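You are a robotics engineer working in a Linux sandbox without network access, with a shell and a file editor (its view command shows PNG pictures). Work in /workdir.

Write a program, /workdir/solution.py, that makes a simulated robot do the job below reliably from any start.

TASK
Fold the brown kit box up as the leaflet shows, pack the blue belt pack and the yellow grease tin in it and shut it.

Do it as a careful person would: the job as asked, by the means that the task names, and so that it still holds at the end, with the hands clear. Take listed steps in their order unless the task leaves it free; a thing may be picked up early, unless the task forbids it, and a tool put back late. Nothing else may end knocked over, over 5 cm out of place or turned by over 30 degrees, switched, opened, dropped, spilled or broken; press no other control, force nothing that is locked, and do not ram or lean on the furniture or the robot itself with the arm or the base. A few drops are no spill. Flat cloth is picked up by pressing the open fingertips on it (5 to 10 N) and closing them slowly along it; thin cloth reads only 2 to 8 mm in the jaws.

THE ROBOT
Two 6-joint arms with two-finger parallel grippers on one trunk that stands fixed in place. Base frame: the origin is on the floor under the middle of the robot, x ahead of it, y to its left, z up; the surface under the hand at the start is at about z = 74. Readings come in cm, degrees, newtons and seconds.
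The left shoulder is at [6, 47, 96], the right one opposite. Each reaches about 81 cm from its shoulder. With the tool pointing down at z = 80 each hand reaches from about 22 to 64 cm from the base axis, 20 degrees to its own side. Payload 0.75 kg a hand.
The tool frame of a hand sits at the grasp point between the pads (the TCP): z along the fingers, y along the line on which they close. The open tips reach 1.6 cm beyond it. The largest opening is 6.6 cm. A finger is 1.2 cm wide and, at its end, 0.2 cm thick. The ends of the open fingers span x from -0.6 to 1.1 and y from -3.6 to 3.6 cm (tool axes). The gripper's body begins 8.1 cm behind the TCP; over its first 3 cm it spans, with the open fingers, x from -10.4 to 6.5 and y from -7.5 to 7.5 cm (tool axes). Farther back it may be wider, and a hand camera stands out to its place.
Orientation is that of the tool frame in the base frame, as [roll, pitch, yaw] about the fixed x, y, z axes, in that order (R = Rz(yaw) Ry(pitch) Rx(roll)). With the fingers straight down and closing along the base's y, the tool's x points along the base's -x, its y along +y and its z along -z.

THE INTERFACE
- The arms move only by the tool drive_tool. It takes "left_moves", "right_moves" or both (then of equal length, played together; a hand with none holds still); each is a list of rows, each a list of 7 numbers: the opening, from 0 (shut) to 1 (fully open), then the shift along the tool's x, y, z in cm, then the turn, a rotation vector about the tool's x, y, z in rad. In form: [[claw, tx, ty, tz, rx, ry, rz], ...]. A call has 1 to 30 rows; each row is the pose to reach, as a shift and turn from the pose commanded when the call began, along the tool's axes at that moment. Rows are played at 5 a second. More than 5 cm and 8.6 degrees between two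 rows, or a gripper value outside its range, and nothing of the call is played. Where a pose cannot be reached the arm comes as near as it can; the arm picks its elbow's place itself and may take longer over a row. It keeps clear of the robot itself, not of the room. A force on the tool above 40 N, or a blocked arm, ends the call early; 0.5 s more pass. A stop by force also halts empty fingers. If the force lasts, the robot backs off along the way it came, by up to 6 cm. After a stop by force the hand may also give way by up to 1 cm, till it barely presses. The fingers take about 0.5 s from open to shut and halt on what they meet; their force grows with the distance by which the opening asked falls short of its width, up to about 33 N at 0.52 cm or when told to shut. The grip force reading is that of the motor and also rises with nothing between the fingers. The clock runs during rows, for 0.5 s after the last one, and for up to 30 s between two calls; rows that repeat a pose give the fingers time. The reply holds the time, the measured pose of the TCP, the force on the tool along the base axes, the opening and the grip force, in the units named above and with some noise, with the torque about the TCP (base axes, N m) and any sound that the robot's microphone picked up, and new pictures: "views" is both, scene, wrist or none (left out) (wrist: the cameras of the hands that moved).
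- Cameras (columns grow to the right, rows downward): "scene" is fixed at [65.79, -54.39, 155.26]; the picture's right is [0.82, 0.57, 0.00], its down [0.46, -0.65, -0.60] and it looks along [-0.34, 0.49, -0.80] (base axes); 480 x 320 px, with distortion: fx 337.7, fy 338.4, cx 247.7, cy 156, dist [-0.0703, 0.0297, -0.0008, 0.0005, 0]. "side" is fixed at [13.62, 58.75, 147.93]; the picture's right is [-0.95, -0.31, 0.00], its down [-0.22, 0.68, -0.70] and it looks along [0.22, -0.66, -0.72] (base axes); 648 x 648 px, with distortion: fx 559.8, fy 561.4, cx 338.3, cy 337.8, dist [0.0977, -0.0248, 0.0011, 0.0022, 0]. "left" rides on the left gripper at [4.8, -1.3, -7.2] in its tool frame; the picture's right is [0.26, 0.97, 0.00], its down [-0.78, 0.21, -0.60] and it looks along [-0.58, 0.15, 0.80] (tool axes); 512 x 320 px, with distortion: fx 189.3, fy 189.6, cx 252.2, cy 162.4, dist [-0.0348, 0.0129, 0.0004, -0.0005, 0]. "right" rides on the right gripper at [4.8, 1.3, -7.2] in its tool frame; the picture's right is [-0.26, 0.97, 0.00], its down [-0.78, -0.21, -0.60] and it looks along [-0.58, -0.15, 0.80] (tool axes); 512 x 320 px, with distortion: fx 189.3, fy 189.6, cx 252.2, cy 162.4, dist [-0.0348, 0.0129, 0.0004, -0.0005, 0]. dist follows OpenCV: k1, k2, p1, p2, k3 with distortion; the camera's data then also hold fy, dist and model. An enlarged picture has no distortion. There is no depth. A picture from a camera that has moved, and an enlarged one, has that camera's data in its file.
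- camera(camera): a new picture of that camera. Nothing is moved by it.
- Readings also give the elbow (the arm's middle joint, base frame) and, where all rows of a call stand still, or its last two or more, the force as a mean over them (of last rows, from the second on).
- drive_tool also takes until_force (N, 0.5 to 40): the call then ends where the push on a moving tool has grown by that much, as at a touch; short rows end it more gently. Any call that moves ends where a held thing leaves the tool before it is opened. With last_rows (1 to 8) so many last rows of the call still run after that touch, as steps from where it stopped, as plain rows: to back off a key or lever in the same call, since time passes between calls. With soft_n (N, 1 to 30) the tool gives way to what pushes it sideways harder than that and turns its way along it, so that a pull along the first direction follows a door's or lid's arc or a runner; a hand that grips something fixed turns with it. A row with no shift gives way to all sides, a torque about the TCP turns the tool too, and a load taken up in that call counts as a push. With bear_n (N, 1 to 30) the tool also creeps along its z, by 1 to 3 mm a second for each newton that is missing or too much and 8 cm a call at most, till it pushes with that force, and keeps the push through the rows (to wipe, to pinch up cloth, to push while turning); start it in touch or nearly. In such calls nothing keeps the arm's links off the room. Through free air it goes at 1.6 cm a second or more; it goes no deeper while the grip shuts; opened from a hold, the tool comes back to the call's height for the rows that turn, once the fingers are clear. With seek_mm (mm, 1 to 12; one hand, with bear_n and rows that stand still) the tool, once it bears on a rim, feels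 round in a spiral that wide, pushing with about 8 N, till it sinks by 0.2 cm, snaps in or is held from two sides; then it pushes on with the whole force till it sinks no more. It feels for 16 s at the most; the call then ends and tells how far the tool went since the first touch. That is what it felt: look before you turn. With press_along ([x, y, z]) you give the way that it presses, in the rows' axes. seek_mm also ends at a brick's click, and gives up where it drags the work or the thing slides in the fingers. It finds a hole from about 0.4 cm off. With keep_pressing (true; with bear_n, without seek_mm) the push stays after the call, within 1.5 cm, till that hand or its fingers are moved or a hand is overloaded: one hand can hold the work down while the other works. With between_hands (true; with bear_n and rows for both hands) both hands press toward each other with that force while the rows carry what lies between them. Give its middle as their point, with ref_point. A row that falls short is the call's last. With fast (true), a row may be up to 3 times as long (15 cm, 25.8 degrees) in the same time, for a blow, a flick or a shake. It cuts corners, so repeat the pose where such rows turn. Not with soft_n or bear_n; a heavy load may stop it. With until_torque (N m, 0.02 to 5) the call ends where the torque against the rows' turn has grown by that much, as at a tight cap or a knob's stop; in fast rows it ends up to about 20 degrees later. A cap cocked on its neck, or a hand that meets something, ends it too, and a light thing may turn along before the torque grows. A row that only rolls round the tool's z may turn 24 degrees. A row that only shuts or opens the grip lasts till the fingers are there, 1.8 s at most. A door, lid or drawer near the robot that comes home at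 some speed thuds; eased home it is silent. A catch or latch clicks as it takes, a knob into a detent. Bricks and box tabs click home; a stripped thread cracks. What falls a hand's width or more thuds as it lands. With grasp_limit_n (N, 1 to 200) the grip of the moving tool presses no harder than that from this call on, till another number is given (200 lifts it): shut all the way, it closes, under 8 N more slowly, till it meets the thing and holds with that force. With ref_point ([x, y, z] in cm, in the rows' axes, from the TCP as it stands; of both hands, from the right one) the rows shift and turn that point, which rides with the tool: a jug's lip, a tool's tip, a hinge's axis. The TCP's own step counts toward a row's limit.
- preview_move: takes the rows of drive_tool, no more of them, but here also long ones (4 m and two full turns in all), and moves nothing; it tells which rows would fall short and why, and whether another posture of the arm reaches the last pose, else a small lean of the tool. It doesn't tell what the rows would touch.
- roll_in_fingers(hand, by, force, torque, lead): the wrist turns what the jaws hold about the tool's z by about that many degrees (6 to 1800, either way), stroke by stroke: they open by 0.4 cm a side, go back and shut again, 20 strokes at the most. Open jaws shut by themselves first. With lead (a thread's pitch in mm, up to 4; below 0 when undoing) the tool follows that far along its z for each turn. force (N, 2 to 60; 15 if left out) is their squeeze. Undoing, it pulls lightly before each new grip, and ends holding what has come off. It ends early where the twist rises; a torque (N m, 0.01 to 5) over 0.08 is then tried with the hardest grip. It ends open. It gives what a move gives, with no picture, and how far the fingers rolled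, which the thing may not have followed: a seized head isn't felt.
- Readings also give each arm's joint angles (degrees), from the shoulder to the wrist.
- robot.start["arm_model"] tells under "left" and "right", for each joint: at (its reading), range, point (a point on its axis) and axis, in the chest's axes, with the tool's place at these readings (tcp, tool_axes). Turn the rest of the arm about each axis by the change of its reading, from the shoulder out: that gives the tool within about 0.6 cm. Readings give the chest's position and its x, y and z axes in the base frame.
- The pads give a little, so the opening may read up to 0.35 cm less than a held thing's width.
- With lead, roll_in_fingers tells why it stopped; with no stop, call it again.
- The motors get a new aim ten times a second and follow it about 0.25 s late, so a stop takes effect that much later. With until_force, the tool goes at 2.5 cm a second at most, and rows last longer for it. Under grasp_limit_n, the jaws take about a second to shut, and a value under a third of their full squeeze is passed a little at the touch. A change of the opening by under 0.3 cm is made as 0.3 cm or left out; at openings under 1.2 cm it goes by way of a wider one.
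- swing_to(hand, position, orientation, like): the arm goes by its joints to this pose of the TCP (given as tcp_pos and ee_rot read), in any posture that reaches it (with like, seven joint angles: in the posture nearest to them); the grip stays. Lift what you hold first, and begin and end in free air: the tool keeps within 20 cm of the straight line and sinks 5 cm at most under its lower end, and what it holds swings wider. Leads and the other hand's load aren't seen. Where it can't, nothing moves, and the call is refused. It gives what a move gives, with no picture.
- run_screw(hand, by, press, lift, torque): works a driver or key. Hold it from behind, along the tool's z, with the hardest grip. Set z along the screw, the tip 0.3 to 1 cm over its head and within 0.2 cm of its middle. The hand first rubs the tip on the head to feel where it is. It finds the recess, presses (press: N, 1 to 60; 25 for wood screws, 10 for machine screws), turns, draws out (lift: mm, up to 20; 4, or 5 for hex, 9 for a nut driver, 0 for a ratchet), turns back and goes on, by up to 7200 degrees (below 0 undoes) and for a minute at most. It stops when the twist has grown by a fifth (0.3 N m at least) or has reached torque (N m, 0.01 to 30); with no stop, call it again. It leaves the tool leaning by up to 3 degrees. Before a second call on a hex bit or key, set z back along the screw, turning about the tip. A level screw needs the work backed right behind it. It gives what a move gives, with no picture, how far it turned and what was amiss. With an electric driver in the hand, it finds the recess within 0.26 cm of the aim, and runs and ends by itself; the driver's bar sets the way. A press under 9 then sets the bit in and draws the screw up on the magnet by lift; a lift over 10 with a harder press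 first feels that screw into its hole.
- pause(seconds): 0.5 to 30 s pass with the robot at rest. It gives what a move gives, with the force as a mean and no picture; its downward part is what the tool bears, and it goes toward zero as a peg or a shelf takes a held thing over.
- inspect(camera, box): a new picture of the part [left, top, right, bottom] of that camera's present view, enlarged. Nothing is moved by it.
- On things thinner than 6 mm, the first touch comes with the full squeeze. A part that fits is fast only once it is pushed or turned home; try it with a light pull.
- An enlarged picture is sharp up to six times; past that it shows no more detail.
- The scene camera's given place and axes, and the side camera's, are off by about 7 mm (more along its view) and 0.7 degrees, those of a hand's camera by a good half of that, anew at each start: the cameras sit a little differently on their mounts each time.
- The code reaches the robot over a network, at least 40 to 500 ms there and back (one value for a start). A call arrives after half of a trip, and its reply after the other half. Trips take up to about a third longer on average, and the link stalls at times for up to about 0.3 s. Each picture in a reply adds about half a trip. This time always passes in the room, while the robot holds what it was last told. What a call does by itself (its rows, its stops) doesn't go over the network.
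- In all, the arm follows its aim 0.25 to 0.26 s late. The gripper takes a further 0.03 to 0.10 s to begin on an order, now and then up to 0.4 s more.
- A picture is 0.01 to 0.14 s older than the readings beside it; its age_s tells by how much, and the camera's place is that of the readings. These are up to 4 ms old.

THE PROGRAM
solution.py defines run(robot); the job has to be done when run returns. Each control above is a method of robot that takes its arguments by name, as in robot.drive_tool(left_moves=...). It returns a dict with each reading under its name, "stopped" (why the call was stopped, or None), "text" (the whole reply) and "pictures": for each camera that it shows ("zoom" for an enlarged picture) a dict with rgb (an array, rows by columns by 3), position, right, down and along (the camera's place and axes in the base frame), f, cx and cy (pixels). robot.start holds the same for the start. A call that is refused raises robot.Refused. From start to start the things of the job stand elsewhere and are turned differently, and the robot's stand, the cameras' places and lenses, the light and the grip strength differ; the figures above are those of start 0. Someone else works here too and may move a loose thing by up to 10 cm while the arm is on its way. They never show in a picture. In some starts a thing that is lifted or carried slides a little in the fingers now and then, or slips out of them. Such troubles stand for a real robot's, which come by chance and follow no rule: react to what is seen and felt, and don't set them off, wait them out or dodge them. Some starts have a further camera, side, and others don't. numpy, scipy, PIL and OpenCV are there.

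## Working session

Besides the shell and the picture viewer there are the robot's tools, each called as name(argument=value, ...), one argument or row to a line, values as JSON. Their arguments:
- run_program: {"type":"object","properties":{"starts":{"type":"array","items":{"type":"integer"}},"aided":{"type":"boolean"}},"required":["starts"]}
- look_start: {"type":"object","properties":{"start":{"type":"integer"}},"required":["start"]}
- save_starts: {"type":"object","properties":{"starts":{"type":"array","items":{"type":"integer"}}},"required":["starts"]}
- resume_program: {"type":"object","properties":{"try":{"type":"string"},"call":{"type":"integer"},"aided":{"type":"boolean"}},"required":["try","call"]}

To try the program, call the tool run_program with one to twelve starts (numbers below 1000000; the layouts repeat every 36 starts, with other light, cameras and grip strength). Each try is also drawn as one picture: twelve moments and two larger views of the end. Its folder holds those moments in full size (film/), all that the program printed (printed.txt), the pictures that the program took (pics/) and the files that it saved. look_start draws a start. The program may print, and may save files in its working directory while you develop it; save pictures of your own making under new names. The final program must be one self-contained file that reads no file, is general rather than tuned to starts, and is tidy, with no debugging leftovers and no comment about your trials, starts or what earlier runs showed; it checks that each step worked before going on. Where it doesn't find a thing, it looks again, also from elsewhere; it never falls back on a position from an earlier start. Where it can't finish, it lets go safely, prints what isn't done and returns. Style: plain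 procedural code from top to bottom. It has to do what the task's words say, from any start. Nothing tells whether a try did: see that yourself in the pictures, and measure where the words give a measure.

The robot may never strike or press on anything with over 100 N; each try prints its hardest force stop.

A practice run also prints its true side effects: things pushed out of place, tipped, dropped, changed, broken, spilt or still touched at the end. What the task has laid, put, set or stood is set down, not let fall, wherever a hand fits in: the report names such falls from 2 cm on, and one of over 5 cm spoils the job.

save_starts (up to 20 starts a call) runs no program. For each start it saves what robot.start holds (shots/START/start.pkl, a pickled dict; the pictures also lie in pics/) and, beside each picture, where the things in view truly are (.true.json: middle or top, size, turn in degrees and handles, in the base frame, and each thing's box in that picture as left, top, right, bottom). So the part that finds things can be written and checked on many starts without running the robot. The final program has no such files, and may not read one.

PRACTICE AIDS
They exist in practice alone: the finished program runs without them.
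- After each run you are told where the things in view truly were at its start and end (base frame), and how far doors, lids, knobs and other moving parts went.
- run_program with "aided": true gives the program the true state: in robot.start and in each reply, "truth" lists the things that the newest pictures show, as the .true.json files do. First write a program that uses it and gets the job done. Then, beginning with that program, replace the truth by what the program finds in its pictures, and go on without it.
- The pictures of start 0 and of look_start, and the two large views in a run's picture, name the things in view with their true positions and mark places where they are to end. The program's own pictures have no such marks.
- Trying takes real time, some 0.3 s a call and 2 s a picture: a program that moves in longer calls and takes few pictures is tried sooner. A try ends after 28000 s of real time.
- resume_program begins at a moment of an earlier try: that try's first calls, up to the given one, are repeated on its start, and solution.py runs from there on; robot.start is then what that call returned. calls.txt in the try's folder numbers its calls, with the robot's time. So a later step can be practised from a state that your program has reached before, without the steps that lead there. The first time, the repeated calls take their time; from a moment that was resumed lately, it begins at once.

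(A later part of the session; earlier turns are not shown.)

```bash
cd /workdir && cat src/a_base.py src/b_box.py src/c_move.py
```

```text
"""Fold the kit box, pack the belt pack and the grease tin in it, and shut it.

Lengths are in cm. The box frame has its origin under the middle of the box's
floor, x toward the right side wall, y toward the lid and z up.
"""
import re
from itertools import product
from types import SimpleNamespace

import cv2
import numpy as np
from scipy.ndimage import map_coordinates, maximum_filter
from scipy.optimize import least_squares
from scipy.spatial import cKDTree
from scipy.spatial.distance import cdist
from scipy.spatial.transform import Rotation

TABLE = 74.0
HANDS = ("left", "right")
SIGN = {"left": -1, "right": 1}
OTHER = {"left": "right", "right": "left"}
BACK, UP = np.eye(3)[1:]

now = SimpleNamespace()  # all that is known of the robot and the work


class Trouble(Exception):
    """A step that could not be done."""


# ---------------------------------------------------------------- small geometry

def vec(*values):
    return np.array(values, float)


def length(v):
    return np.linalg.norm(v, axis=-1)


def unit(v):
    return v / length(v)[..., None]


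def turn(rotvec):
    return cv2.Rodrigues(np.asarray(rotvec, float))[0]


def rotvec_of(R):
    return Rotation.from_matrix(R).as_rotvec()


def rot_y(a):
    c, s, o = np.cos(a), np.sin(a), np.zeros(np.shape(a))
    return np.stack([c, o, s, o, o + 1, o, -s, o, c], -1).reshape(*o.shape, 3, 3)


def rot_z(a):
    c, s, o = np.cos(a), np.sin(a), np.zeros(np.shape(a))
    return np.stack([c, -s, o, s, c, o, o, o, o + 1], -1).reshape(*o.shape, 3, 3)


def frame(z, y):
    """Axes with this z, and y as near to the given one as can be."""
    x = unit(np.cross(y, z))
    return np.stack([x, np.cross(unit(z), x), unit(z)], -1)


def grid(*ranges):
    """Every combination of some values, one to a row."""
    return np.stack(np.meshgrid(*ranges, indexing="ij"), -1).reshape(-1, len(ranges)).astype(float)


DOWN = frame(-UP, vec(0, 1, 0))  # the tool's axes with the fingers straight down


# ---------------------------------------------------------------- the arms' geometry

UPPER, BEND, FORE, HAND = 30.585, np.arctan2(5.955, 30), 30.0, 19.97
Q_LOW = np.radians([-175, -104, 2, -175, -105, -175])
Q_HIGH = np.radians([175, 70, 178, 175, 126, 175])
OPENING = 6.6
TIP = vec(0.25, 0, 1.6)  # the end of the shut fingers, in tool axes


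def shoulder(hand):
    return vec(6, -47 * SIGN[hand], 96)


def links(hand, q):
    """The TCP, the tool's axes, and a point and an axis for each joint."""
    s, q = SIGN[hand], np.moveaxis(q, -1, 0)
    waist = rot_z(s * q[0])
    base = shoulder(hand) + 0 * waist[..., 2]
    elbow = base + (waist @ rot_y(q[1] + BEND))[..., 2] * UPPER
    fore = waist @ rot_y(q[1] + q[2])
    wrist = elbow + fore[..., 2] * FORE
    rolled = fore @ rot_z(s * q[3])
    R = rolled @ rot_y(q[4]) @ rot_z(s * q[5])
    points = [base, base, elbow, wrist, wrist, wrist]
    axes = [s * waist[..., 2], waist[..., 1], waist[..., 1], s * fore[..., 2], rolled[..., 1], s * R[..., 2]]
    return wrist + R[..., 2] * HAND, R, np.stack(points, -2), np.stack(axes, -2)


def forward(hand, q):
    return links(hand, q)[:2]


def inverse(hand, p, R):
    """The joint angles for a pose, with the wrist bent down; they are NaN where it is out of reach."""
    s = SIGN[hand]
    w = p - R[..., 2] * HAND - shoulder(hand)
    d = length(w)
    d = np.where((d > 8) & (d < UPPER + FORE - 0.01), d, np.nan)
    waist = np.arctan2(w[..., 1], w[..., 0])
    lift = np.arccos(w[..., 2] / d) - np.arccos((UPPER ** 2 + d * d - FORE ** 2) / (2 * UPPER * d)) - BEND
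    elbow = np.pi + BEND - np.arccos((UPPER ** 2 + FORE ** 2 - d * d) / (2 * UPPER * FORE))
    M = np.swapaxes(rot_z(waist) @ rot_y(lift + elbow), -1, -2) @ R
    return np.stack([s * waist, lift, elbow, s * np.arctan2(M[..., 1, 2], M[..., 0, 2]),
                     np.arccos(np.clip(M[..., 2, 2], -1, 1)), s * np.arctan2(M[..., 2, 1], -M[..., 2, 0])], -1)


def joint_torques(hand, q, force):
    """What a force (N) at the fingertips asks of each joint (N m)."""
    p, R, points, axes = links(hand, q)
    return np.sum(np.cross(axes, (p + R @ TIP)[..., None, :] - points) * force[..., None, :], -1) / 100


def weight_torques(hand, q):
    """What the arm's own weight puts on each joint (N m)."""
    _, R, points, axes = links(hand, q)
    base, elbow, wrist = (points[..., i, :] for i in (0, 2, 3))
    masses = [(0.8, base + 0.7 * (elbow - base), 2), (0.8, elbow + 0.55 * (wrist - elbow), 3),
              (0.85, wrist + R @ vec(-1, 0, 8.5), 6)]
    return -0.0981 * sum(np.cross(axes, centre[..., None, :] - points)[..., 2] * mass * (np.arange(6) < carried_by)
                         for mass, centre, carried_by in masses)


# ---------------------------------------------------------------- the box's geometry

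CARD = 0.3  # the card's thickness


def make_panels():
    """Each panel of the flat blank: what it hangs on, its crease, the way out from it, its outline."""
    panels = {}

    def add(name, parent, pivot, out, outline):
        outline = np.array(outline, float)
        if np.sum(outline[:, 0] * np.roll(outline[:, 1], -1) - outline[:, 1] * np.roll(outline[:, 0], -1)) < 0:
            outline = outline[::-1]
        panels[name] = SimpleNamespace(parent=parent, pivot=vec(*pivot, CARD / 2), out=vec(*out, 0),
                                       axis=vec(out[1], -out[0], 0), outline=outline)

    def strip(y0, x0, y1, x1):
        return [(x0, y0), (x1, y1), (-x1, y1), (-x0, y0)]

    add("floor", None, (0, 0), (0, 1), strip(-7.66, 9.15, 7.65, 9.15))
    add("front", "floor", (0, -7.66), (0, -1), strip(-7.66, 9.25, -12.96, 9.25))
    add("top", "front", (0, -12.96), (0, -1), strip(-12.96, 8.9, -13.64, 8.9))
    add("inner", "top", (0, -13.64), (0, -1), strip(-13.64, 8.87, -18.85, 8.6))
    add("back", "floor", (0, 7.65), (0, 1), strip(7.65, 9.2, 12.96, 9.2))
    add("lid", "back", (0, 12.96), (0, 1), strip(12.96, 8.75, 27.25, 8.75))
    add("flap", "lid", (0, 27.25), (0, 1), strip(27.25, 8.25, 31.7, 7.05))
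    ear = [(9.55, 7.32), (14.32, 7.32), (14.32, 11.27), (13.3, 13.25), (9.55, 13.25)]
    wing = [(8.7, 13.5), (9.65, 13.73), (10.53, 14.3), (11.43, 15.27), (12.38, 16.73), (13.25, 18.48),
            (13.25, 24.8), (8.7, 26.6)]
    for s in (1, -1):
        add(("side", s), "floor", (9.15 * s, 0), (s, 0),
            [(9.15 * s, -7.32), (14.5 * s, -7.32), (14.5 * s, 7.32), (9.15 * s, 7.32)])
        for end in (1, -1):
            add(("ear", s, end), ("side", s), (11.9 * s, 7.32 * end), (0, end), [(x * s, y * end) for x, y in ear])
        add(("wing", s), "lid", (8.7 * s, 20), (s, 0), [(x * s, y) for x, y in wing])
    return panels


PANELS = make_panels()
SIDES, WINGS = ([(name, s) for s in (1, -1)] for name in ("side", "wing"))
EARS = [("ear", s, end) for s, end in product((1, -1), repeat=2)]


def kind(name):
    return name if isinstance(name, str) else name[0]


def chain(name):
    """A panel and all that it hangs on."""
    return [name] + chain(PANELS[name].parent) if name else []


def rolled(front, bend):
    """The creases of the front wall, with its inner wall bent over by so much in all."""
    return {"front": front, "top": bend / 2, "inner": bend / 2}


def ears_of(name, angle):
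    return {ear: angle for ear in EARS if PANELS[ear].parent == name}


def placements(angles):
    """For each panel the turn and shift that take it from the flat blank to its folded place."""
    placed = {"floor": (np.eye(3), np.zeros(3))}
    for name, panel in PANELS.items():
        if panel.parent:
            R, t = placed[panel.parent]
            fold = turn(panel.axis * np.radians(angles[name]))
            placed[name] = R @ fold, t + R @ (panel.pivot - fold @ panel.pivot)
    return placed


def box_axes(pose=None):
    x, y, yaw = now.box if pose is None else pose
    return rot_z(yaw), vec(x, y, TABLE)


def world(x, y, z):
    """A point of the box frame in the base frame."""
    R, t = box_axes()
    return t + R @ vec(x, y, z)


def way(x, y, z):
    """A direction of the box frame in the base frame."""
    return box_axes()[0] @ vec(x, y, z)


def in_box(p):
    R, t = box_axes()
    return (p - t) @ R


# ---------------------------------------------------------------- moving the arms

STIFFNESS = vec(100, 265, 227, 100, 95, 15)  # N m per rad
SAG = np.radians([0, 0.145, 0.17, 0.6, 1.0, 1.0])  # rad per N m of the arm's weight
STICK = np.radians([0.22, 0.75, 0.42, 0.15, 0.11, 0.33])  # how far friction holds each joint back


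def read_joints(hand):
    """The motors' angles, taken from the TCP's reading since that has more digits."""
    r = now.reading
    rough = np.radians(np.delete(r[hand + "_joint angles"], 2))
    R = Rotation.from_euler("xyz", r[hand + "_ee_rot"], degrees=True).as_matrix()
    fine = inverse(hand, vec(*r[hand + "_tcp_pos"]), R)
    return fine if np.abs(fine - rough).max() < 0.005 else rough


def true_joints(hand):
    return read_joints(hand) + now.arm[hand].offset


def jaws(hand):
    return now.reading[hand + "_gripper_width"]


def tip_at(hand, side=0):
    """Where the end of the fingers is, in the box frame: their middle, or the finger on one side."""
    p, R = forward(hand, true_joints(hand))
    return in_box(p + R @ (TIP + vec(0, side * jaws(hand) / 2, 0)))


def take_over(hand):
    """Start following an arm from where it rests; a swing on the spot makes its commanded pose known."""
    arm = now.arm[hand]
    q = read_joints(hand)
    p, R = forward(hand, q - SAG * weight_torques(hand, q))
    now.reading = now.robot.swing_to(hand=hand, position=p.tolist(),
                                     orientation=Rotation.from_matrix(R).as_euler("xyz", degrees=True).tolist())
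    arm.commanded = p, R
    arm.q = true_joints(hand)
    arm.grip = min(1.0, jaws(hand) / (OPENING - 0.05))
    arm.drift = np.zeros(6)
    arm.push = np.zeros(3)


def step(q, grip, push=(0, 0, 0)):
    """One row of a path: joint angles, the opening (0 to 1) and a force to exert."""
    return SimpleNamespace(q=q, grip=grip, push=vec(*push))


def line(hand, poses, pace=1.0, start=None):
    """Rows along straight lines through poses: (TCP, axes, opening), or with a force as a fourth."""
    last = start or now.arm[hand]
    grip, push = last.grip, last.push
    p, R = forward(hand, last.q)
    path = []
    for p1, R1, grip1, *force in poses:
        push1 = force[0] if force else np.zeros(3)
        swing = rotvec_of(R.T @ R1)
        n = int(max(length(p1 - p) / pace, np.degrees(length(swing)) / min(6, 5 * pace),
                    length(push1 - push) / 4, abs(grip1 - grip) / 0.3) - 1e-3) + 1
        ks = np.arange(1, n + 1) / n
        qs = inverse(hand, p + ks[:, None] * (p1 - p), np.array([R @ turn(k * swing) for k in ks]))
        if np.isnan(qs).any():
            raise Trouble("the %s hand can't reach" % hand)
        path += [step(q, grip + k * (grip1 - grip), push + k * (push1 - push)) for q, k in zip(qs, ks)]
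        p, R, grip, push = p1, R1, grip1, push1
    return path


def glide(hand, q0, q1, grip):
    """Rows along a straight line in the joints."""
    p, R = forward(hand, np.linspace(q0, q1, 9))
    far = length(np.diff(p, axis=0)).max() * 8
    wide = length(rotvec_of(np.swapaxes(R[:-1], 1, 2) @ R[1:])).max() * 8
    n = int(max(far / 3.5, np.degrees(wide) / 7)) + 1
    return [step(q, grip) for q in np.linspace(q0, q1, n + 1)[1:]]


def aims(hand, path):
    """The poses to command so that the soft, sticking joints follow a path, and each joint's way of moving."""
    arm = now.arm[hand]
    q = np.array([row.q for row in path])
    load = joint_torques(hand, q, np.array([row.push for row in path])) / STIFFNESS
    drifts = [arm.drift]
    for change in np.diff(np.vstack([arm.q, q]), axis=0):
        drifts.append(np.clip(drifts[-1] + change / np.radians(0.1), -1, 1))
    drifts = np.array(drifts[1:])
    return list(zip(*forward(hand, q - arm.offset - SAG * weight_torques(hand, q) + STICK * drifts + load), drifts))


def play(paths, rest=1, carrying=False, squeeze=200):
    """Play paths of one or both hands together; `rest` more rows let them settle."""
    count = max(len(path) for path in paths.values()) + rest
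    paths = {hand: path + path[-1:] * (count - len(path)) for hand, path in paths.items()}
    wanted = {hand: aims(hand, path) for hand, path in paths.items()}
    rows = []
    before = {hand: now.arm[hand].commanded for hand in paths}
    for i in range(count):
        shifts = {h: (wanted[h][i][0] - before[h][0], rotvec_of(before[h][1].T @ wanted[h][i][1])) for h in paths}
        n = int(max(max(length(d) / 4.8, np.degrees(length(w)) / 8.3) for d, w in shifts.values())) + 1
        for k in np.arange(1, n + 1) / n:
            rows.append((i, {h: (before[h][0] + k * d, before[h][1] @ turn(k * w)) for h, (d, w) in shifts.items()}))
        before = rows[-1][1]
    for first in range(0, len(rows), 30):
        part = rows[first:first + 30]
        moves = {}
        for hand, path in paths.items():
            p0, R0 = now.arm[hand].commanded
            moves[hand + "_moves"] = [[float(np.clip(path[i].grip, 0, 1)), *(R0.T @ (poses[hand][0] - p0)).tolist(),
                                       *rotvec_of(R0.T @ poses[hand][1]).tolist()] for i, poses in part]
        now.reading = now.robot.drive_tool(**moves, grasp_limit_n=squeeze, views="none")
        now.clicks += sum(said.count("click") for said in re.findall("heard:.*", now.reading["text"]))
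        why = now.reading["stopped"] or "".join(re.findall("out of reach.*", now.reading["text"])[:1])
        if why:
            remaining = {hand: [step(arm.q, arm.grip, arm.push)] for hand, arm in now.arm.items()}
            for hand in HANDS:
                take_over(hand)
            if carrying or "left the tool" not in why:  # card that slides between the fingers counts as held
                raise Trouble("a hand was " + why)
            i = part[min(int(re.search(r"\d+", why).group()), len(part)) - 1][0]
            remaining.update({hand: path[i:i + 1] * 3 + path[i:] for hand, path in paths.items()})
            return play(remaining, 0, carrying, squeeze)
        i, poses = part[-1]
        for hand, path in paths.items():
            arm = now.arm[hand]
            arm.commanded, arm.drift = poses[hand], wanted[hand][i][2]
            arm.q, arm.grip, arm.push = path[i].q, path[i].grip, path[i].push
```

```bash
cd /workdir && cat src/d_room.py src/g_plan.py
```

```text
# ---------------------------------------------------------------- keeping clear of things

# An arm is a row of balls: three for each finger, the camera, the gripper's body, and the forearm.
FINGER_BALLS = [(0.25, 0.3, 0.4, 0.75), (0.2, 0.7, -1.8, 1.4), (0.2, 1.2, -5, 2.2)]
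HAND_BALLS = np.array([(x, s * y, z, r) for s in (1, -1) for x, y, z, r in FINGER_BALLS]
                      + [(4.8, 0, -8.2, 1.8)] + [(0, y, -9.6, 2.2) for y in (-5.5, -2.7, 0, 2.7, 5.5)]
                      + [(-8.6, 0, -11.5, 3), (-4.5, 0, -12.5, 2.5), (0, 0, -13, 3.6), (0, 0, -17, 3.2)])
RADII = np.r_[HAND_BALLS[:, 3], np.full(7, 3.3)]
PLATE = vec(17, 83.5)  # the front and the top of the plate that the arms stand on; they keep 1 cm off it
SLOT = 1.8  # card that is lower than this passes under that plate


def hand_balls(hand, p, R, grip):
    local = HAND_BALLS[:, :3] + np.zeros(np.shape(grip) + (1, 1))
    local[..., :6, 1] += np.multiply.outer(grip, vec(1, 1, 1, -1, -1, -1) * OPENING / 2)
    local[..., 6, 1] = 1.3 * SIGN[hand]
    return p[..., None, :] + local @ np.swapaxes(R, -1, -2)


def balls(hand, q, grip):
    p, R, points, _ = links(hand, q)
    forearm = np.linspace(points[..., 3, :], points[..., 2, :], 7, axis=-2)
    return np.concatenate([hand_balls(hand, p, R, grip), forearm], -2)


def arm_gap(ones, others):
    """How far each of some postures of one arm stays from all of some postures of the other."""
    gaps = cdist(ones.reshape(-1, 3), others.reshape(-1, 3)) - np.resize(RADII, others.size // 3)
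    return (gaps.min(1).reshape(ones.shape[:-1]) - RADII).min(-1)


def leaflet_gap(points):
    """How far points are from the leaflet and the stand behind it."""
    if now.leaflet is None:
        return np.full(points.shape[:-1], np.inf)
    local = (points - now.leaflet.foot) @ now.leaflet.axes
    local[..., 0] = np.abs(local[..., 0])
    return length(np.maximum(local - (21.3, 29.8, 0), 0)) - now.leaflet.doubt


def thing_gap(thing, points):
    local = np.abs((points - vec(*thing.pose[:2], TABLE)) @ rot_z(thing.pose[2]))
    return length(np.maximum(local - thing.size * (0.5, 0.5, 1), 0))


def plate_gap(points):
    return length(np.maximum(points[..., ::2] - PLATE, 0)) - 1


def room_gap(centres, things=None):
    """How far an arm's balls stay from the table, the robot's plate, the leaflet and the loose things."""
    gaps = [np.where(np.arange(len(RADII)) < 6, np.inf, centres[..., 2] - TABLE), leaflet_gap(centres), plate_gap(centres)]
    gaps += [thing_gap(thing, centres) + 0.3 for thing in (now.things if things is None else things)]
    return (np.min(gaps, 0) - RADII).min(-1)


def make_patches():
    """Points spread over each panel."""
    patches = {}
    for name, panel in PANELS.items():
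        low, high = panel.outline.min(0), panel.outline.max(0)
        spots = grid(*(np.linspace(a + 0.01, b - 0.01, int((b - a) / 0.8) + 2) for a, b in zip(low, high)))
        patches[name] = np.array([(u, v, CARD / 2) for u, v in spots
                                  if cv2.pointPolygonTest(panel.outline.astype(np.float32), (u, v), True) > -0.3])
    return patches


PATCHES = make_patches()


def card_points(bends=None, skip=()):
    """Points all over the card and what is packed in it, in the box frame, with some creases changed and what
    hangs on others left out."""
    return np.vstack([PATCHES[name] @ A.T + b for name, (A, b) in placements({**now.angles, **(bends or {})}).items()
                      if not set(chain(name)) & set(skip)] + now.packed)


def raised(points):
    return cKDTree(np.vstack([points[points[:, 2] > 0.7], (0, 0, -99)]))


def card_gap(centres, card, touchable=None):
    """How far balls in the box frame stay from the raised card; the fingers may have less of it to avoid."""
    def gap(tree, part):
        return (tree.query(centres[..., part, :], distance_upper_bound=9)[0] - RADII[part]).min(-1)

    return np.minimum(gap(touchable or card, slice(6)) + 0.6, gap(card, slice(6, centres.shape[-2])))


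def joint_cost(q):
    """How awkward postures are (near a limit, or with a straight elbow or wrist): 0 when easy."""
    margin = np.minimum(np.degrees(q - Q_LOW) - (7, 7, 28, 7, 123, 7), np.degrees(Q_HIGH - q) - (7, 3, 7, 7, 7, 7)).min(-1)
    cost = np.maximum(0, 1 - margin / 18) + 0.1 * np.maximum(0, np.abs(q[..., 3]) - 1) + 0.05 * np.abs(q[..., 5])
    return np.where(margin >= 0, cost, np.inf)


def tightness(gap, enough):
    return np.where(gap < 0, np.inf, 2 * np.maximum(0, 1 - gap / enough) ** 2)


def free_gap(hand, q, grip, card):
    """How close postures come to anything at all, the other arm included; a load is a ball round the fingertips."""
    other = now.arm[OTHER[hand]]
    centres = balls(hand, q, grip)
    tips = (centres[..., 0, :] + centres[..., 3, :]) / 2
    at_tips = np.min([card.query(in_box(tips))[0], leaflet_gap(tips), plate_gap(tips), tips[..., 2] - TABLE - 1], 0)
    return np.min([arm_gap(centres, balls(OTHER[hand], other.q, other.grip)) - 1, room_gap(centres),
                   card_gap(in_box(centres), card), centres[..., :6, 2].min(-1) - TABLE - 1,
                   at_tips - now.arm[hand].load], 0)


def rest_joints(hand, x=30, y=36, z=100):
    return inverse(hand, vec(x, -y * SIGN[hand], z), DOWN)


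def ways_out(hand, q, grip):
    """Short paths from a posture up into free air."""
    p, R = forward(hand, q)
    start = step(q, grip)
    yield [start]
    for height, direction in product((4, 8, 12, 17), (UP, -R[:, 2])):
        try:
            path = [start] + line(hand, [(p + direction * height, R, grip)], 2.0, start)
        except Trouble:
            continue
        qs = np.array([row.q for row in path])
        if np.minimum(qs - Q_LOW, Q_HIGH - qs).min() > 0.02 and np.abs(np.diff(qs, axis=0)).max() < 0.5:
            yield path


def route(hand, q, grip):
    """A path to a posture that keeps clear of everything, as far as its two ends allow."""
    def gap(path):
        return free_gap(hand, np.array([row.q for row in path]), np.array([row.grip for row in path]), card).min()

    arm, card = now.arm[hand], raised(card_points())
    ends = []
    for end in ((arm.q, arm.grip), (q, grip)):
        paths = list(ways_out(hand, *end))
        allowed = min(1.0, gap(paths[0])) - 0.15
        ends.append([(path, len(path) + 40 * max(0, allowed - gap(path))) for path in paths])
    vias = [[]] + [[rest_joints(hand, *place)] for place in ((34, 22, 98), (30, 36, 100), (30, 40, 108))]
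    options = [(a + b + 12 * i, up, via, down[::-1]) for (up, a), (down, b) in product(*ends)
               for i, via in enumerate(vias)]
    best = np.inf, None
    for cost, up, via, down in sorted(options, key=lambda option: option[0]):
        if cost >= best[0]:
            break
        qs = [up[-1].q, *via, down[0].q]
        across = [row for a, b in zip(qs, qs[1:]) for row in glide(hand, a, b, grip)]
        cost += 40 * max(0, 2 - gap(up[-1:] + across))
        if cost < best[0]:
            best = cost, up[1:] + across + down[1:]
    return best[1]


def travel(hand, q, grip, rest=0):
    """Move through free air to a posture and check that the arm got there."""
    play({hand: route(hand, q, grip)}, rest)
    if length(forward(hand, true_joints(hand))[0] - forward(hand, q)[0]) > 2:
        take_over(hand)
        raise Trouble("the %s arm was held up on its way" % hand)


def let_go(hand):
    """Ease off, and lift the fingers from what they pressed on."""
    arm = now.arm[hand]
    if arm.hold:
        p, R = forward(hand, true_joints(hand))
        arm.hold = None
        play({hand: line(hand, [(p + UP * 0.1, R, arm.grip), (p + UP * 1.6, R, arm.grip)])}, rest=0)


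def loosen(hand):
    """Part fingers that may have been stopped while they pinched the card."""
    arm = now.arm[hand]
    if not arm.hold and arm.grip < 0.35:
        play({hand: [step(arm.q, 0.35)]}, rest=3)


def retire(hand):
    let_go(hand)
    if np.abs(now.arm[hand].q - rest_joints(hand)).max() > 0.1:
        travel(hand, rest_joints(hand), 1)



# ---------------------------------------------------------------- finding room for both hands

HOLD_FORCE = 18
HOLDING = attitudes((0, 15, 30, 43), 8)
FLOOR_PLACES = grid((-6, -3, 0, 3, 6), (-5.5, -2, 2, 5.5))
LID_PLACES = grid((-6, -3, 0, 3, 6), (16.5, 19.5, 22.5, 25))


def stop(tip, R, grip, side=0, push=(0, 0, 0), bends=None):
    """A place for a fingertip, with the tool's axes and a force to exert, all in the box frame.
    The stops that tell how the card is bent at that moment are the ones checked for room."""
    return SimpleNamespace(tip=vec(*tip), R=R, grip=grip, side=side, push=vec(*push), bends=bends)


def in_world(s, pose=None):
    R, t = box_axes(pose)
    tcp = s.tip - s.R @ (TIP + vec(0, s.side * s.grip * OPENING / 2, 0))
    return t + R @ tcp, R @ s.R, s.grip, R @ s.push


def tip_drop(R):
    """How far a fingertip's lowest corner lies under its middle."""
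    return 0.62 * abs(R[2, 0]) + 0.1 * abs(R[2, 1]) + 0.04


def bundle(ways, cards):
    """Ways (cost, stops) as arrays, with what it costs each hand to pass the card at each checked stop."""
    keys = [[s for s in stops if s.bends is not None] for _, stops in ways]
    tip, R, grip, side, push = (np.array([[getattr(s, field) for s in stops] for stops in keys])
                                for field in ("tip", "R", "grip", "side", "push"))
    tcp = tip - R @ TIP - R[..., 1] * (side * grip * OPENING / 2)[..., None]
    costs = {}
    for hand in HANDS:
        centres = hand_balls(hand, tcp, R, grip)
        gaps = [card_gap(centres[:, k], *trees) for k, trees in enumerate(cards)]
        costs[hand] = vec(*(cost for cost, _ in ways)) + tightness(np.min(gaps, 0), 2)
    return SimpleNamespace(stops=[stops for _, stops in ways], costs=costs, tip=tip, tcp=tcp, R=R, grip=grip, push=push)


def holds_on(places, force=HOLD_FORCE):
    """Ways in which shut fingers may press on the card; staying where a hand presses already is the cheapest."""
    ways = [(0.5 * np.arccos(-R[2, 2]), [stop((x, y, CARD + tip_drop(R)), R, 0, 0, -force * UP, {})])
            for x, y in places for R in HOLDING]
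    held = [now.arm[hand].hold for hand in HANDS if now.arm[hand].hold]
    return ways + [(-0.5, [s]) for s in held if length(places - s.tip[:2]).min() < 1]


def make_job(name, ways, holds, state):
    """A piece of work for one hand while the other holds the card, with the creases as in state.
    Each help by that other hand comes with the checked stops of the work during which it is given."""
    bends = [s.bends for s in ways[0][1] if s.bends is not None]
    points = [card_points({**state, **bent}) for bent in bends]
    cards = [(raised(all_of_it), raised(card_points({**state, **bent}, bent))) for all_of_it, bent in zip(points, bends)]
    around = [(raised(np.vstack(points)),)] * sum(s.bends is not None for s in holds[0][1])
    work = bundle(ways, cards)
    holds = bundle(holds, around)
    for plan in now.failed:  # a way that has been tried in vain, and those much like it, are less welcome
        if plan.job.name == name:
            work.costs[plan.hand] += 0.5 * np.exp(-4 * np.abs(work.R - work.R[plan.index]).max((1, 2, 3)))
            holds.costs[OTHER[plan.hand]] += 0.4 * (length(holds.tip[:, 0] - plan.helps[0][0].tip) < 1)
    return SimpleNamespace(name=name, work=work, helps=[(holds, slice(None))], card=np.vstack(points)[::3])


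def table_gap(points):
    return (points @ now.table.inward - now.table.corner).min(-1)


def postures(hand, ways, pose, index=slice(None)):
    R, t = box_axes(pose)
    return inverse(hand, ways.tcp[index] @ R.T + t, R @ ways.R[index])


def rate(hand, ways, pose, things, limit=np.inf, most=500):
    """The ways that a hand can take with the box at a pose, cheapest first: index, cost and the balls swept."""
    R, t = box_axes(pose)
    index = np.flatnonzero(ways.costs[hand] < limit)
    q = postures(hand, ways, pose, index)
    cost = ways.costs[hand][index] + joint_cost(q).max(1)
    cost[np.abs(np.diff(q, axis=1)).max((1, 2), initial=0) > 1.5] = np.inf
    keep = np.argsort(cost)[:min(most, np.sum(cost < limit))]
    index, q, cost = index[keep], q[keep], cost[keep]
    swept, tips = balls(hand, q, ways.grip[index]), ways.tip[index] @ R.T + t
    cost += tightness(room_gap(swept, things).min(1), 2)
    cost += np.where(tips[..., 2] < TABLE + 1, tightness(table_gap(tips) + 1, 3), 0).max(1)
    q = q - now.arm[hand].offset + joint_torques(hand, q, ways.push[index] @ R.T) / STIFFNESS
    told = balls(hand, q, ways.grip[index])  # the robot guards itself by the postures that it is told to take
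    cost += tightness((plate_gap(told) - RADII).min((1, 2)), 0.5) + tightness(np.degrees(Q_HIGH - q).min((1, 2)) - 2.5, 2)
    hardest = told[:, [np.argmax(length(ways.push[0]))]]
    order = np.argsort(cost)[:np.sum(cost < limit)]
    return index[order], cost[order], np.concatenate([swept, hardest], 1)[order]


def card_room(points, pose):
    """The cost of having card at these points of the box frame, for the leaflet and the robot's plate."""
    R, t = box_axes(pose)
    points = points @ R.T + t
    gaps = np.r_[leaflet_gap(points) + 0.5, plate_gap(points[points[:, 2] > TABLE + SLOT])]
    return 0.5 * tightness(gaps.min(), 2.5)


def choose(job, pose, things, limit=np.inf):
    """The best hand and way for a job, and the best ways for the other hand to help."""
    best = SimpleNamespace(job=job, cost=limit, hand=None)
    base = card_room(job.card, pose)
    if job.name in SIZES:
        match_grasps(job, pose)
    for hand in HANDS if base < limit else ():
        works = rate(hand, job.work, pose, things, best.cost - base)
        if len(works[0]) == 0:
            continue
        rated = [rate(OTHER[hand], ways, pose, things, best.cost - base - works[1][0]) for ways, _ in job.helps]
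        for i, cost, swept in list(zip(*works))[:12]:
            total, helps = base + cost, []
            for (ways, during), (index, costs, held) in zip(job.helps, rated):
                twist = np.cross(job.work.tip[i] - ways.tip[index, :1], job.work.push[i])[:, during, 2]
                costs = costs + np.abs(twist).max(1, initial=0) / 50
                near = np.flatnonzero(total + costs < best.cost)
                if len(near) == 0:
                    break
                costs = costs[near] + tightness(arm_gap(held[near], swept[during]).min(1) - 1.5, 3)
                total, helps = total + costs.min(), helps + [ways.stops[index[near[costs.argmin()]]]]
            if total < best.cost and len(helps) == len(rated):
                best = SimpleNamespace(job=job, cost=total, hand=hand, index=i, stops=job.work.stops[i], swept=swept,
                                       helps=helps)
    return best


def approach(hand, s, above=1.5):
    p, R, grip, _ = in_world(s)
    q = inverse(hand, p + UP * above, R)
    if np.isnan(q).any():
        raise Trouble("the %s hand can't reach" % hand)
    travel(hand, q, grip)


def follow(hand, stops, pace=0.8, **options):
    play({hand: line(hand, [in_world(s) for s in stops], pace)}, **options)


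def bearing(hand, push=(0, 0, 0)):
    """Rows for the holding hand to bear down, and to push sideways as well."""
    arm = now.arm[hand]
    return line(hand, [(*forward(hand, arm.q), arm.grip, way(*(arm.hold.push + push)))])


def touch_down(hand, s):
    """Set the fingers lightly on a place; tell whether they came to rest at its height."""
    approach(hand, s)
    follow(hand, [stop(s.tip, s.R, 0, 0, -2 * UP)], 0.6)
    now.arm[hand].hold = s
    return abs(tip_at(hand)[2] - s.tip[2]) < 0.55


def take_hold(plan):
    """Have the other hand hold the card for a plan; tell whether it does so where it should."""
    holder, s = OTHER[plan.hand], plan.helps[0][0]
    if now.arm[holder].hold is s and length(tip_at(holder) - s.tip) < 1:
        follow(holder, [s], rest=0)
        return True
    let_go(holder)
    retire(plan.hand)
    landed = touch_down(holder, s)
    if landed:
        play({holder: bearing(holder)})
    else:
        retire(holder)
    before = world(*s.tip)
    look_at_box()
    return landed and now.arm[holder].hold is s and length(world(*s.tip) - before) < 1
```

```bash
cd /workdir && cat src/h_shift.py src/l_run.py
```

```text
# ---------------------------------------------------------------- sliding the box

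DRAG_FORCE = 11
TRUNK = 10  # card that is pushed under the robot's plate must stay this far ahead
EASY = 2.3  # for a plan that costs more, a better place is sought for the box
SPAN = vec(1, 1, 22)  # how far the card's ends go for each change of its pose
DRAG_PLACES = {"floor": FLOOR_PLACES, "back": LID_PLACES, "front": grid((-6, 0, 6), (-10.3, -16.3))}
CHANCE = np.random.default_rng(0)


def slide_poses(goals, pace=0.8):
    """The poses that the box passes on straight slides to each of some goals in turn."""
    return np.vstack([np.linspace(a, b, int(length((b - a) * SPAN) / pace) + 2) for a, b in zip([now.box, *goals], goals)])


def along_slide(points, goals):
    """Where points of the box frame are at some moments of such slides."""
    poses = slide_poses(goals, 3)
    return points @ np.swapaxes(rot_z(poses[:, 2]), 1, 2) + (poses * (1, 1, 0) + UP * TABLE)[:, None]


def rim_points():
    return folded(RIM_PANEL, RIM, now.angles)[::2, 0]


def slide_is_clear(rim, goals, things):
    """Whether the card slides without nearing the leaflet, the robot, the table's edge or a loose thing,
    and without straying to the back of the table, where other things stand."""
    points = along_slide(rim, goals)
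    gaps = [leaflet_gap(points), points[..., 0] - TRUNK, np.where(rim[:, 2] > SLOT, plate_gap(points), np.inf),
            table_gap(along_slide(np.zeros((1, 3)), goals)) - 8, (now.leaflet.foot - points) @ now.table.inward[:, 0] + 6]
    gaps = np.array([gap.min(1) for gap in gaps + [thing_gap(thing, points) for thing in things]])
    return (gaps >= np.minimum(gaps[:, :1] - 0.2, 1.3)).all()


def straight_slide():
    anywhere = vec(39, 0, now.box[2]) + CHANCE.uniform(-1, 1, 3) * (14, 24, 1.3)
    return [now.box + (anywhere - now.box) * CHANCE.choice((0.3, 1, 1))]


def roundabout_slide():
    """A slide in two legs that turns the box a long way round."""
    swing = CHANCE.uniform(1.3, 3.8) * CHANCE.choice((1, -1))
    return [vec(*CHANCE.uniform((28, -24), (53, 16)), now.box[2] + share * swing) for share in (CHANCE.uniform(0, 0.7), 1)]


def best_slide(jobs, later, things, bound, propose=straight_slide):
    """Search by chance, far and wide and then round the best find, for a slide after which one of some jobs
    is easy, and as many of the others and the later ones as can be."""
    def consider(goals, total=0.5):
        total += length(np.diff([now.box, *goals], axis=0) * SPAN).sum() / 30
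        if total >= best.cost or not slide_is_clear(rim, goals, things):
            return False
        limit = min(3 * EASY, 1 + (best.cost - total) / 2)
        plans = sorted((choose(job, goals[-1], things, max(limit, EASY)) for job in jobs), key=lambda plan: plan.cost)
        total += 2 * max(0, plans[0].cost - 1) if plans[0].hand else np.inf
        total += sum(0.6 * np.clip(plan.cost - 1, 0, EASY - 1) for plan in plans[1:])
        for job in later:
            if total < best.cost:
                total += 0.4 * max(0, choose(job, goals[-1], things, EASY).cost - 1)
        if total < best.cost:
            best.cost, best.goals, best.plan = total, goals, plans[0]
        return True

    rim, best, tried = rim_points(), SimpleNamespace(cost=bound, goals=[]), 0
    consider([now.box], 0)
    for _ in range(4000):
        tried += consider(propose())
        if tried > (80 if best.goals else 400):
            break
    for spread in np.geomspace(5, 0.7, 60) if best.goals else ():
        consider([goal + CHANCE.normal(0, spread, 3) / SPAN for goal in best.goals])
    return best


def rate_slide(hand, ways, goal):
    """The ways that a hand can keep to while the box slides to a pose, cheapest first, as rate gives them."""
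    costs = np.full((3, len(ways.stops)), np.inf)
    swept = np.zeros((len(ways.stops), 3, len(RADII), 3))
    poses = np.linspace(now.box, goal, 3)
    for k, pose in enumerate(poses):
        index, costs_there, swept_there = rate(hand, ways, pose, now.things, 3, len(ways.stops))
        costs[k, index], swept[index, k] = costs_there, swept_there[:, 0]
    costs[:, np.ptp([postures(hand, ways, pose)[:, 0, 5] for pose in poses], axis=0) > 2] = np.inf
    index = np.argsort(costs.max(0))[:400]
    return index, costs.max(0)[index], swept[index]


def tow(goal):
    """Pinch a raised side wall and slide the box to a pose by it; tell whether a hand was found that can do so."""
    def pinch(name, shift, R, width, rise=0):
        tip = hinge(name)[0] + (0, shift, 3.2 + rise + tip_drop(R))
        return stop(tip, R, width / OPENING, bends={} if width else None)

    ways = [(abs(skew) / 90 + abs(shift) / 12, [pinch(name, shift, R, *how) for how in ((4, 3.5), (4, 0), (0, 0))])
            for name in SIDES if abs(now.angles[name] - 90) < 15
            for shift, skew, side in product((0, -4, 4), SKEWS, (1, -1))
            for R in [along_edge(PANELS[name].out, skew, side, 0)]]
    if not ways:
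        return False
    ways = bundle(ways, [(raised(card_points()),)] * 2)
    cost, hand, i = min((costs[0], hand, index[0]) for hand in HANDS for index, costs, _ in [rate_slide(hand, ways, goal)])
    if np.isinf(cost):
        return False
    stops = ways.stops[i]
    retire(OTHER[hand])
    approach(hand, stops[0], 0.1)
    follow(hand, stops, rest=3)
    if jaws(hand) > 0.08:
        poses = slide_poses([goal])
        places = [in_world(stops[2], pose) for pose in poses]
        try:
            play({hand: line(hand, places)}, rest=2)
        finally:  # the box has come as far as the hand has
            now.box = poses[np.argmin([length(inverse(hand, p, R) - now.arm[hand].q) for p, R, _, _ in places])]
    follow(hand, [stops[1]], rest=2)
    follow(hand, [stops[0]], rest=0)
    return True


def drag_holds(goal):
    """Places far apart at which both hands can press on flat card all the way to a pose, or None."""
    places = [places for name, places in DRAG_PLACES.items() if now.angles[name] < 8]
    ways = bundle(holds_on(np.vstack(places), DRAG_FORCE), [(raised(card_points()),)])
    (lefts, left_costs, left_swept), (rights, right_costs, right_swept) = (rate_slide(hand, ways, goal) for hand in HANDS)
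    best = 8, None
    for left, cost, swept in zip(lefts, left_costs, left_swept):
        total = cost + right_costs + 25 / (length(ways.tip[rights, 0] - ways.tip[left, 0]) + 0.1)
        near = np.flatnonzero(total < best[0])
        if len(near):
            gaps = np.min([arm_gap(right_swept[near, k], swept[k]) for k in range(3)], 0)
            total = total[near] + tightness(gaps - 1.5, 3)
            if total.min() < best[0]:
                best = total.min(), {"left": ways.stops[left][0], "right": ways.stops[rights[near[total.argmin()]]][0]}
    return best[1]


def drag(goal):
    """Press on the card with both hands and slide it to a pose; tell whether places were found to do so."""
    holds = drag_holds(goal)
    if not holds:
        return False
    for hand in HANDS:
        retire(hand)
    if all(touch_down(hand, s) for hand, s in holds.items()):
        paths = {}
        for hand, s in holds.items():
            places = [in_world(s, pose) for pose in slide_poses([goal])]
            ahead = 0.45 * DRAG_FORCE * unit(places[-1][0] - places[0][0] + 1e-6)
            paths[hand] = line(hand, places[:1] + [(p, R, grip, push + ahead) for p, R, grip, push in places])
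        play(paths, rest=2)
        now.box = goal
    for hand in HANDS:
        let_go(hand)
    return True


def slide_box(goal):
    """Slide the box to a pose, in as many legs as it takes."""
    for hand in HANDS:
        let_go(hand)
    far = np.inf
    for near in (0.5, 1.5, 1.5, 1.5, 1.5, 1.5):
        before, far = far, length((goal - now.box) * SPAN)
        legs = [now.box + (goal - now.box) * share for share in (1, 0.5, 0.25)]
        short = [now.box + (leg - now.box) * min(1, 18 / (far + 0.1)) for leg in legs]
        if not (near < far < before - 1 and (any(map(tow, legs)) or any(map(drag, short)))):
            return
        look_at_box()

# ---------------------------------------------------------------- the whole job

# For each kind of work: how it is planned, how it is done, and the angle that it leaves.
WORK = {"side": (panel_job, raise_panel, 88), "ear": (ear_job, turn_ear, 90), "top": (lift_job, lift_front, 42),
        "front": (roll_job, lock_front, 90), "wing": (panel_job, raise_panel, 90),
        "flap": (panel_job, raise_panel, 75), "lid": (lid_job, shut_lid, 90),
        **dict.fromkeys(SIZES, (pack_job, pack, 0))}
LEAST = {"side": 85, "ear": 62, "top": 24, "wing": 84, "flap": 62}  # the least angles at which creases have to rest


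def jobs_for(names, later=()):
    """Jobs as the card is now, and later ones as it will be by then."""
    jobs = [WORK[kind(name)][0](name, now.angles) for name in names]
    state = {**now.angles, **{name: WORK[kind(name)][2] for name in names}}
    for name in later:
        jobs.append(WORK[kind(name)][0](name, state))
        state[name] = WORK[kind(name)][2]
    return jobs


def make_room(names, later):
    """Slide the box to where the work is easier. If it stays hard, set loose things aside or turn the box round."""
    def hard():
        return not best.goals or best.plan.cost > EASY + 0.5

    jobs = jobs_for(names, later)
    jobs, later = jobs[:len(names)], jobs[len(names):]
    if names[0] in SIZES and not any(len(index) for index, _, _ in jobs[0].picks.rated.values()):
        return draw_free(jobs[0].thing)
    best = best_slide(jobs, later, now.things, np.inf)
    if hard() and now.things and names[0] not in SIZES:
        cleared = best_slide(jobs, later, [], best.cost - 2.5)
        if cleared.goals:
            swept = cleared.plan.swept.reshape(-1, 3)
            needed = np.vstack([*along_slide(card_points(), cleared.goals), swept[swept[:, 2] < TABLE + 6]])
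            barring = [thing for thing in now.things if thing_gap(thing, needed).min() < 3]
            if all([set_aside(thing, needed) for thing in barring]):
                best = cleared
    if hard():
        turned = best_slide(jobs, later, now.things, best.cost, roundabout_slide)
        best = turned if turned.goals else best
    for goal in best.goals:
        if slide_is_clear(rim_points(), [goal], now.things):
            slide_box(goal)


def next_plan(names, later=()):
    """A plan for the easiest of some jobs; the box is moved first if none of them is easy where it is."""
    for limit in (EASY, 1.7 * EASY, 3 * EASY, np.inf):
        plan = min((choose(job, now.box, now.things, limit) for job in jobs_for(names)), key=lambda plan: plan.cost)
        if plan.hand:
            return plan
        if np.isfinite(limit):
            make_room(names, later)
    raise Trouble("there is no room to work on the %s" % kind(names[0]))


def still_open(names):
    """Which of some jobs still want doing; the front wall has to be lifted before it can be locked."""
    if names == ["front"]:
        return [] if now.locked else ["top"] if now.angles["front"] < LEAST["top"] else names
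    if names == ["lid"]:
        return [] if now.shut else now.angles["back"] < 8 and still_open(WINGS) or names
    if names[0] in SIZES:
        return [thing.name for thing in now.things if thing.name in names]
    return [name for name in names if now.angles[name] < LEAST[kind(name)]]


def work_on(names, later=()):
    """Do some jobs, the easiest first, each till it is seen or felt to be done."""
    name, troubled, now.failed = names[0], False, []
    for _ in range(len(names) + 8):
        try:
            if troubled:
                for hand in HANDS:
                    loosen(hand)
                look_at_box(name if name in PANELS else None)
            troubled, left = False, still_open(names)
            if not left:
                return
            plan = next_plan(left, [crease for crease in later if crease not in left])
            name = plan.job.name
            now.failed.append(plan)
            if not plan.helps or take_hold(plan):
                WORK[kind(name)][1](plan)
        except Trouble as trouble:
            print("Trying again, since", trouble)
            troubled = True
    if troubled or still_open(names):
        raise Trouble("the work on the %s keeps going wrong" % kind(name))


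def run(robot):
    now.robot, now.reading = robot, robot.start
    now.arm = {hand: SimpleNamespace(offset=np.zeros(6), hold=None, load=0) for hand in HANDS}
    now.angles = dict.fromkeys(PANELS, 0.0)
    now.box, now.leaflet, now.things, now.packed = np.zeros(3), None, [], []
    now.locked, now.clicks, now.shut, now.failed = [], 0, False, []
    for hand in HANDS:
        note_camera(hand, robot.start["pictures"][hand])
        take_over(hand)
    steps = [("finding the blank and the things", survey),
             ("raising the sides", work_on, SIDES, EARS + ["top"]),
             ("turning the ears in", work_on, EARS, ["top", "front"]),
             ("raising and locking the front wall", work_on, ["front"], ["front"]),
             ("raising the lid's wings and flap", work_on, WINGS + ["flap"]),
             *(("packing the " + name, work_on, [name], ["lid"]) for name in SIZES),
             ("shutting the lid", work_on, ["lid"])]
    try:
        while steps:
            steps[0][1](*steps[0][2:])
            steps.pop(0)
        print("The box is folded, packed and shut.")
    except (Trouble, robot.Refused) as trouble:
        print("Stopped, since %s. Not done: %s." % (trouble, ", ".join(step[0] for step in steps)))
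    for hand in HANDS:
        try:
            loosen(hand)
            retire(hand)
        except (Trouble, robot.Refused) as trouble:
            print("The %s hand stays where it is, since %s." % (hand, trouble))
```

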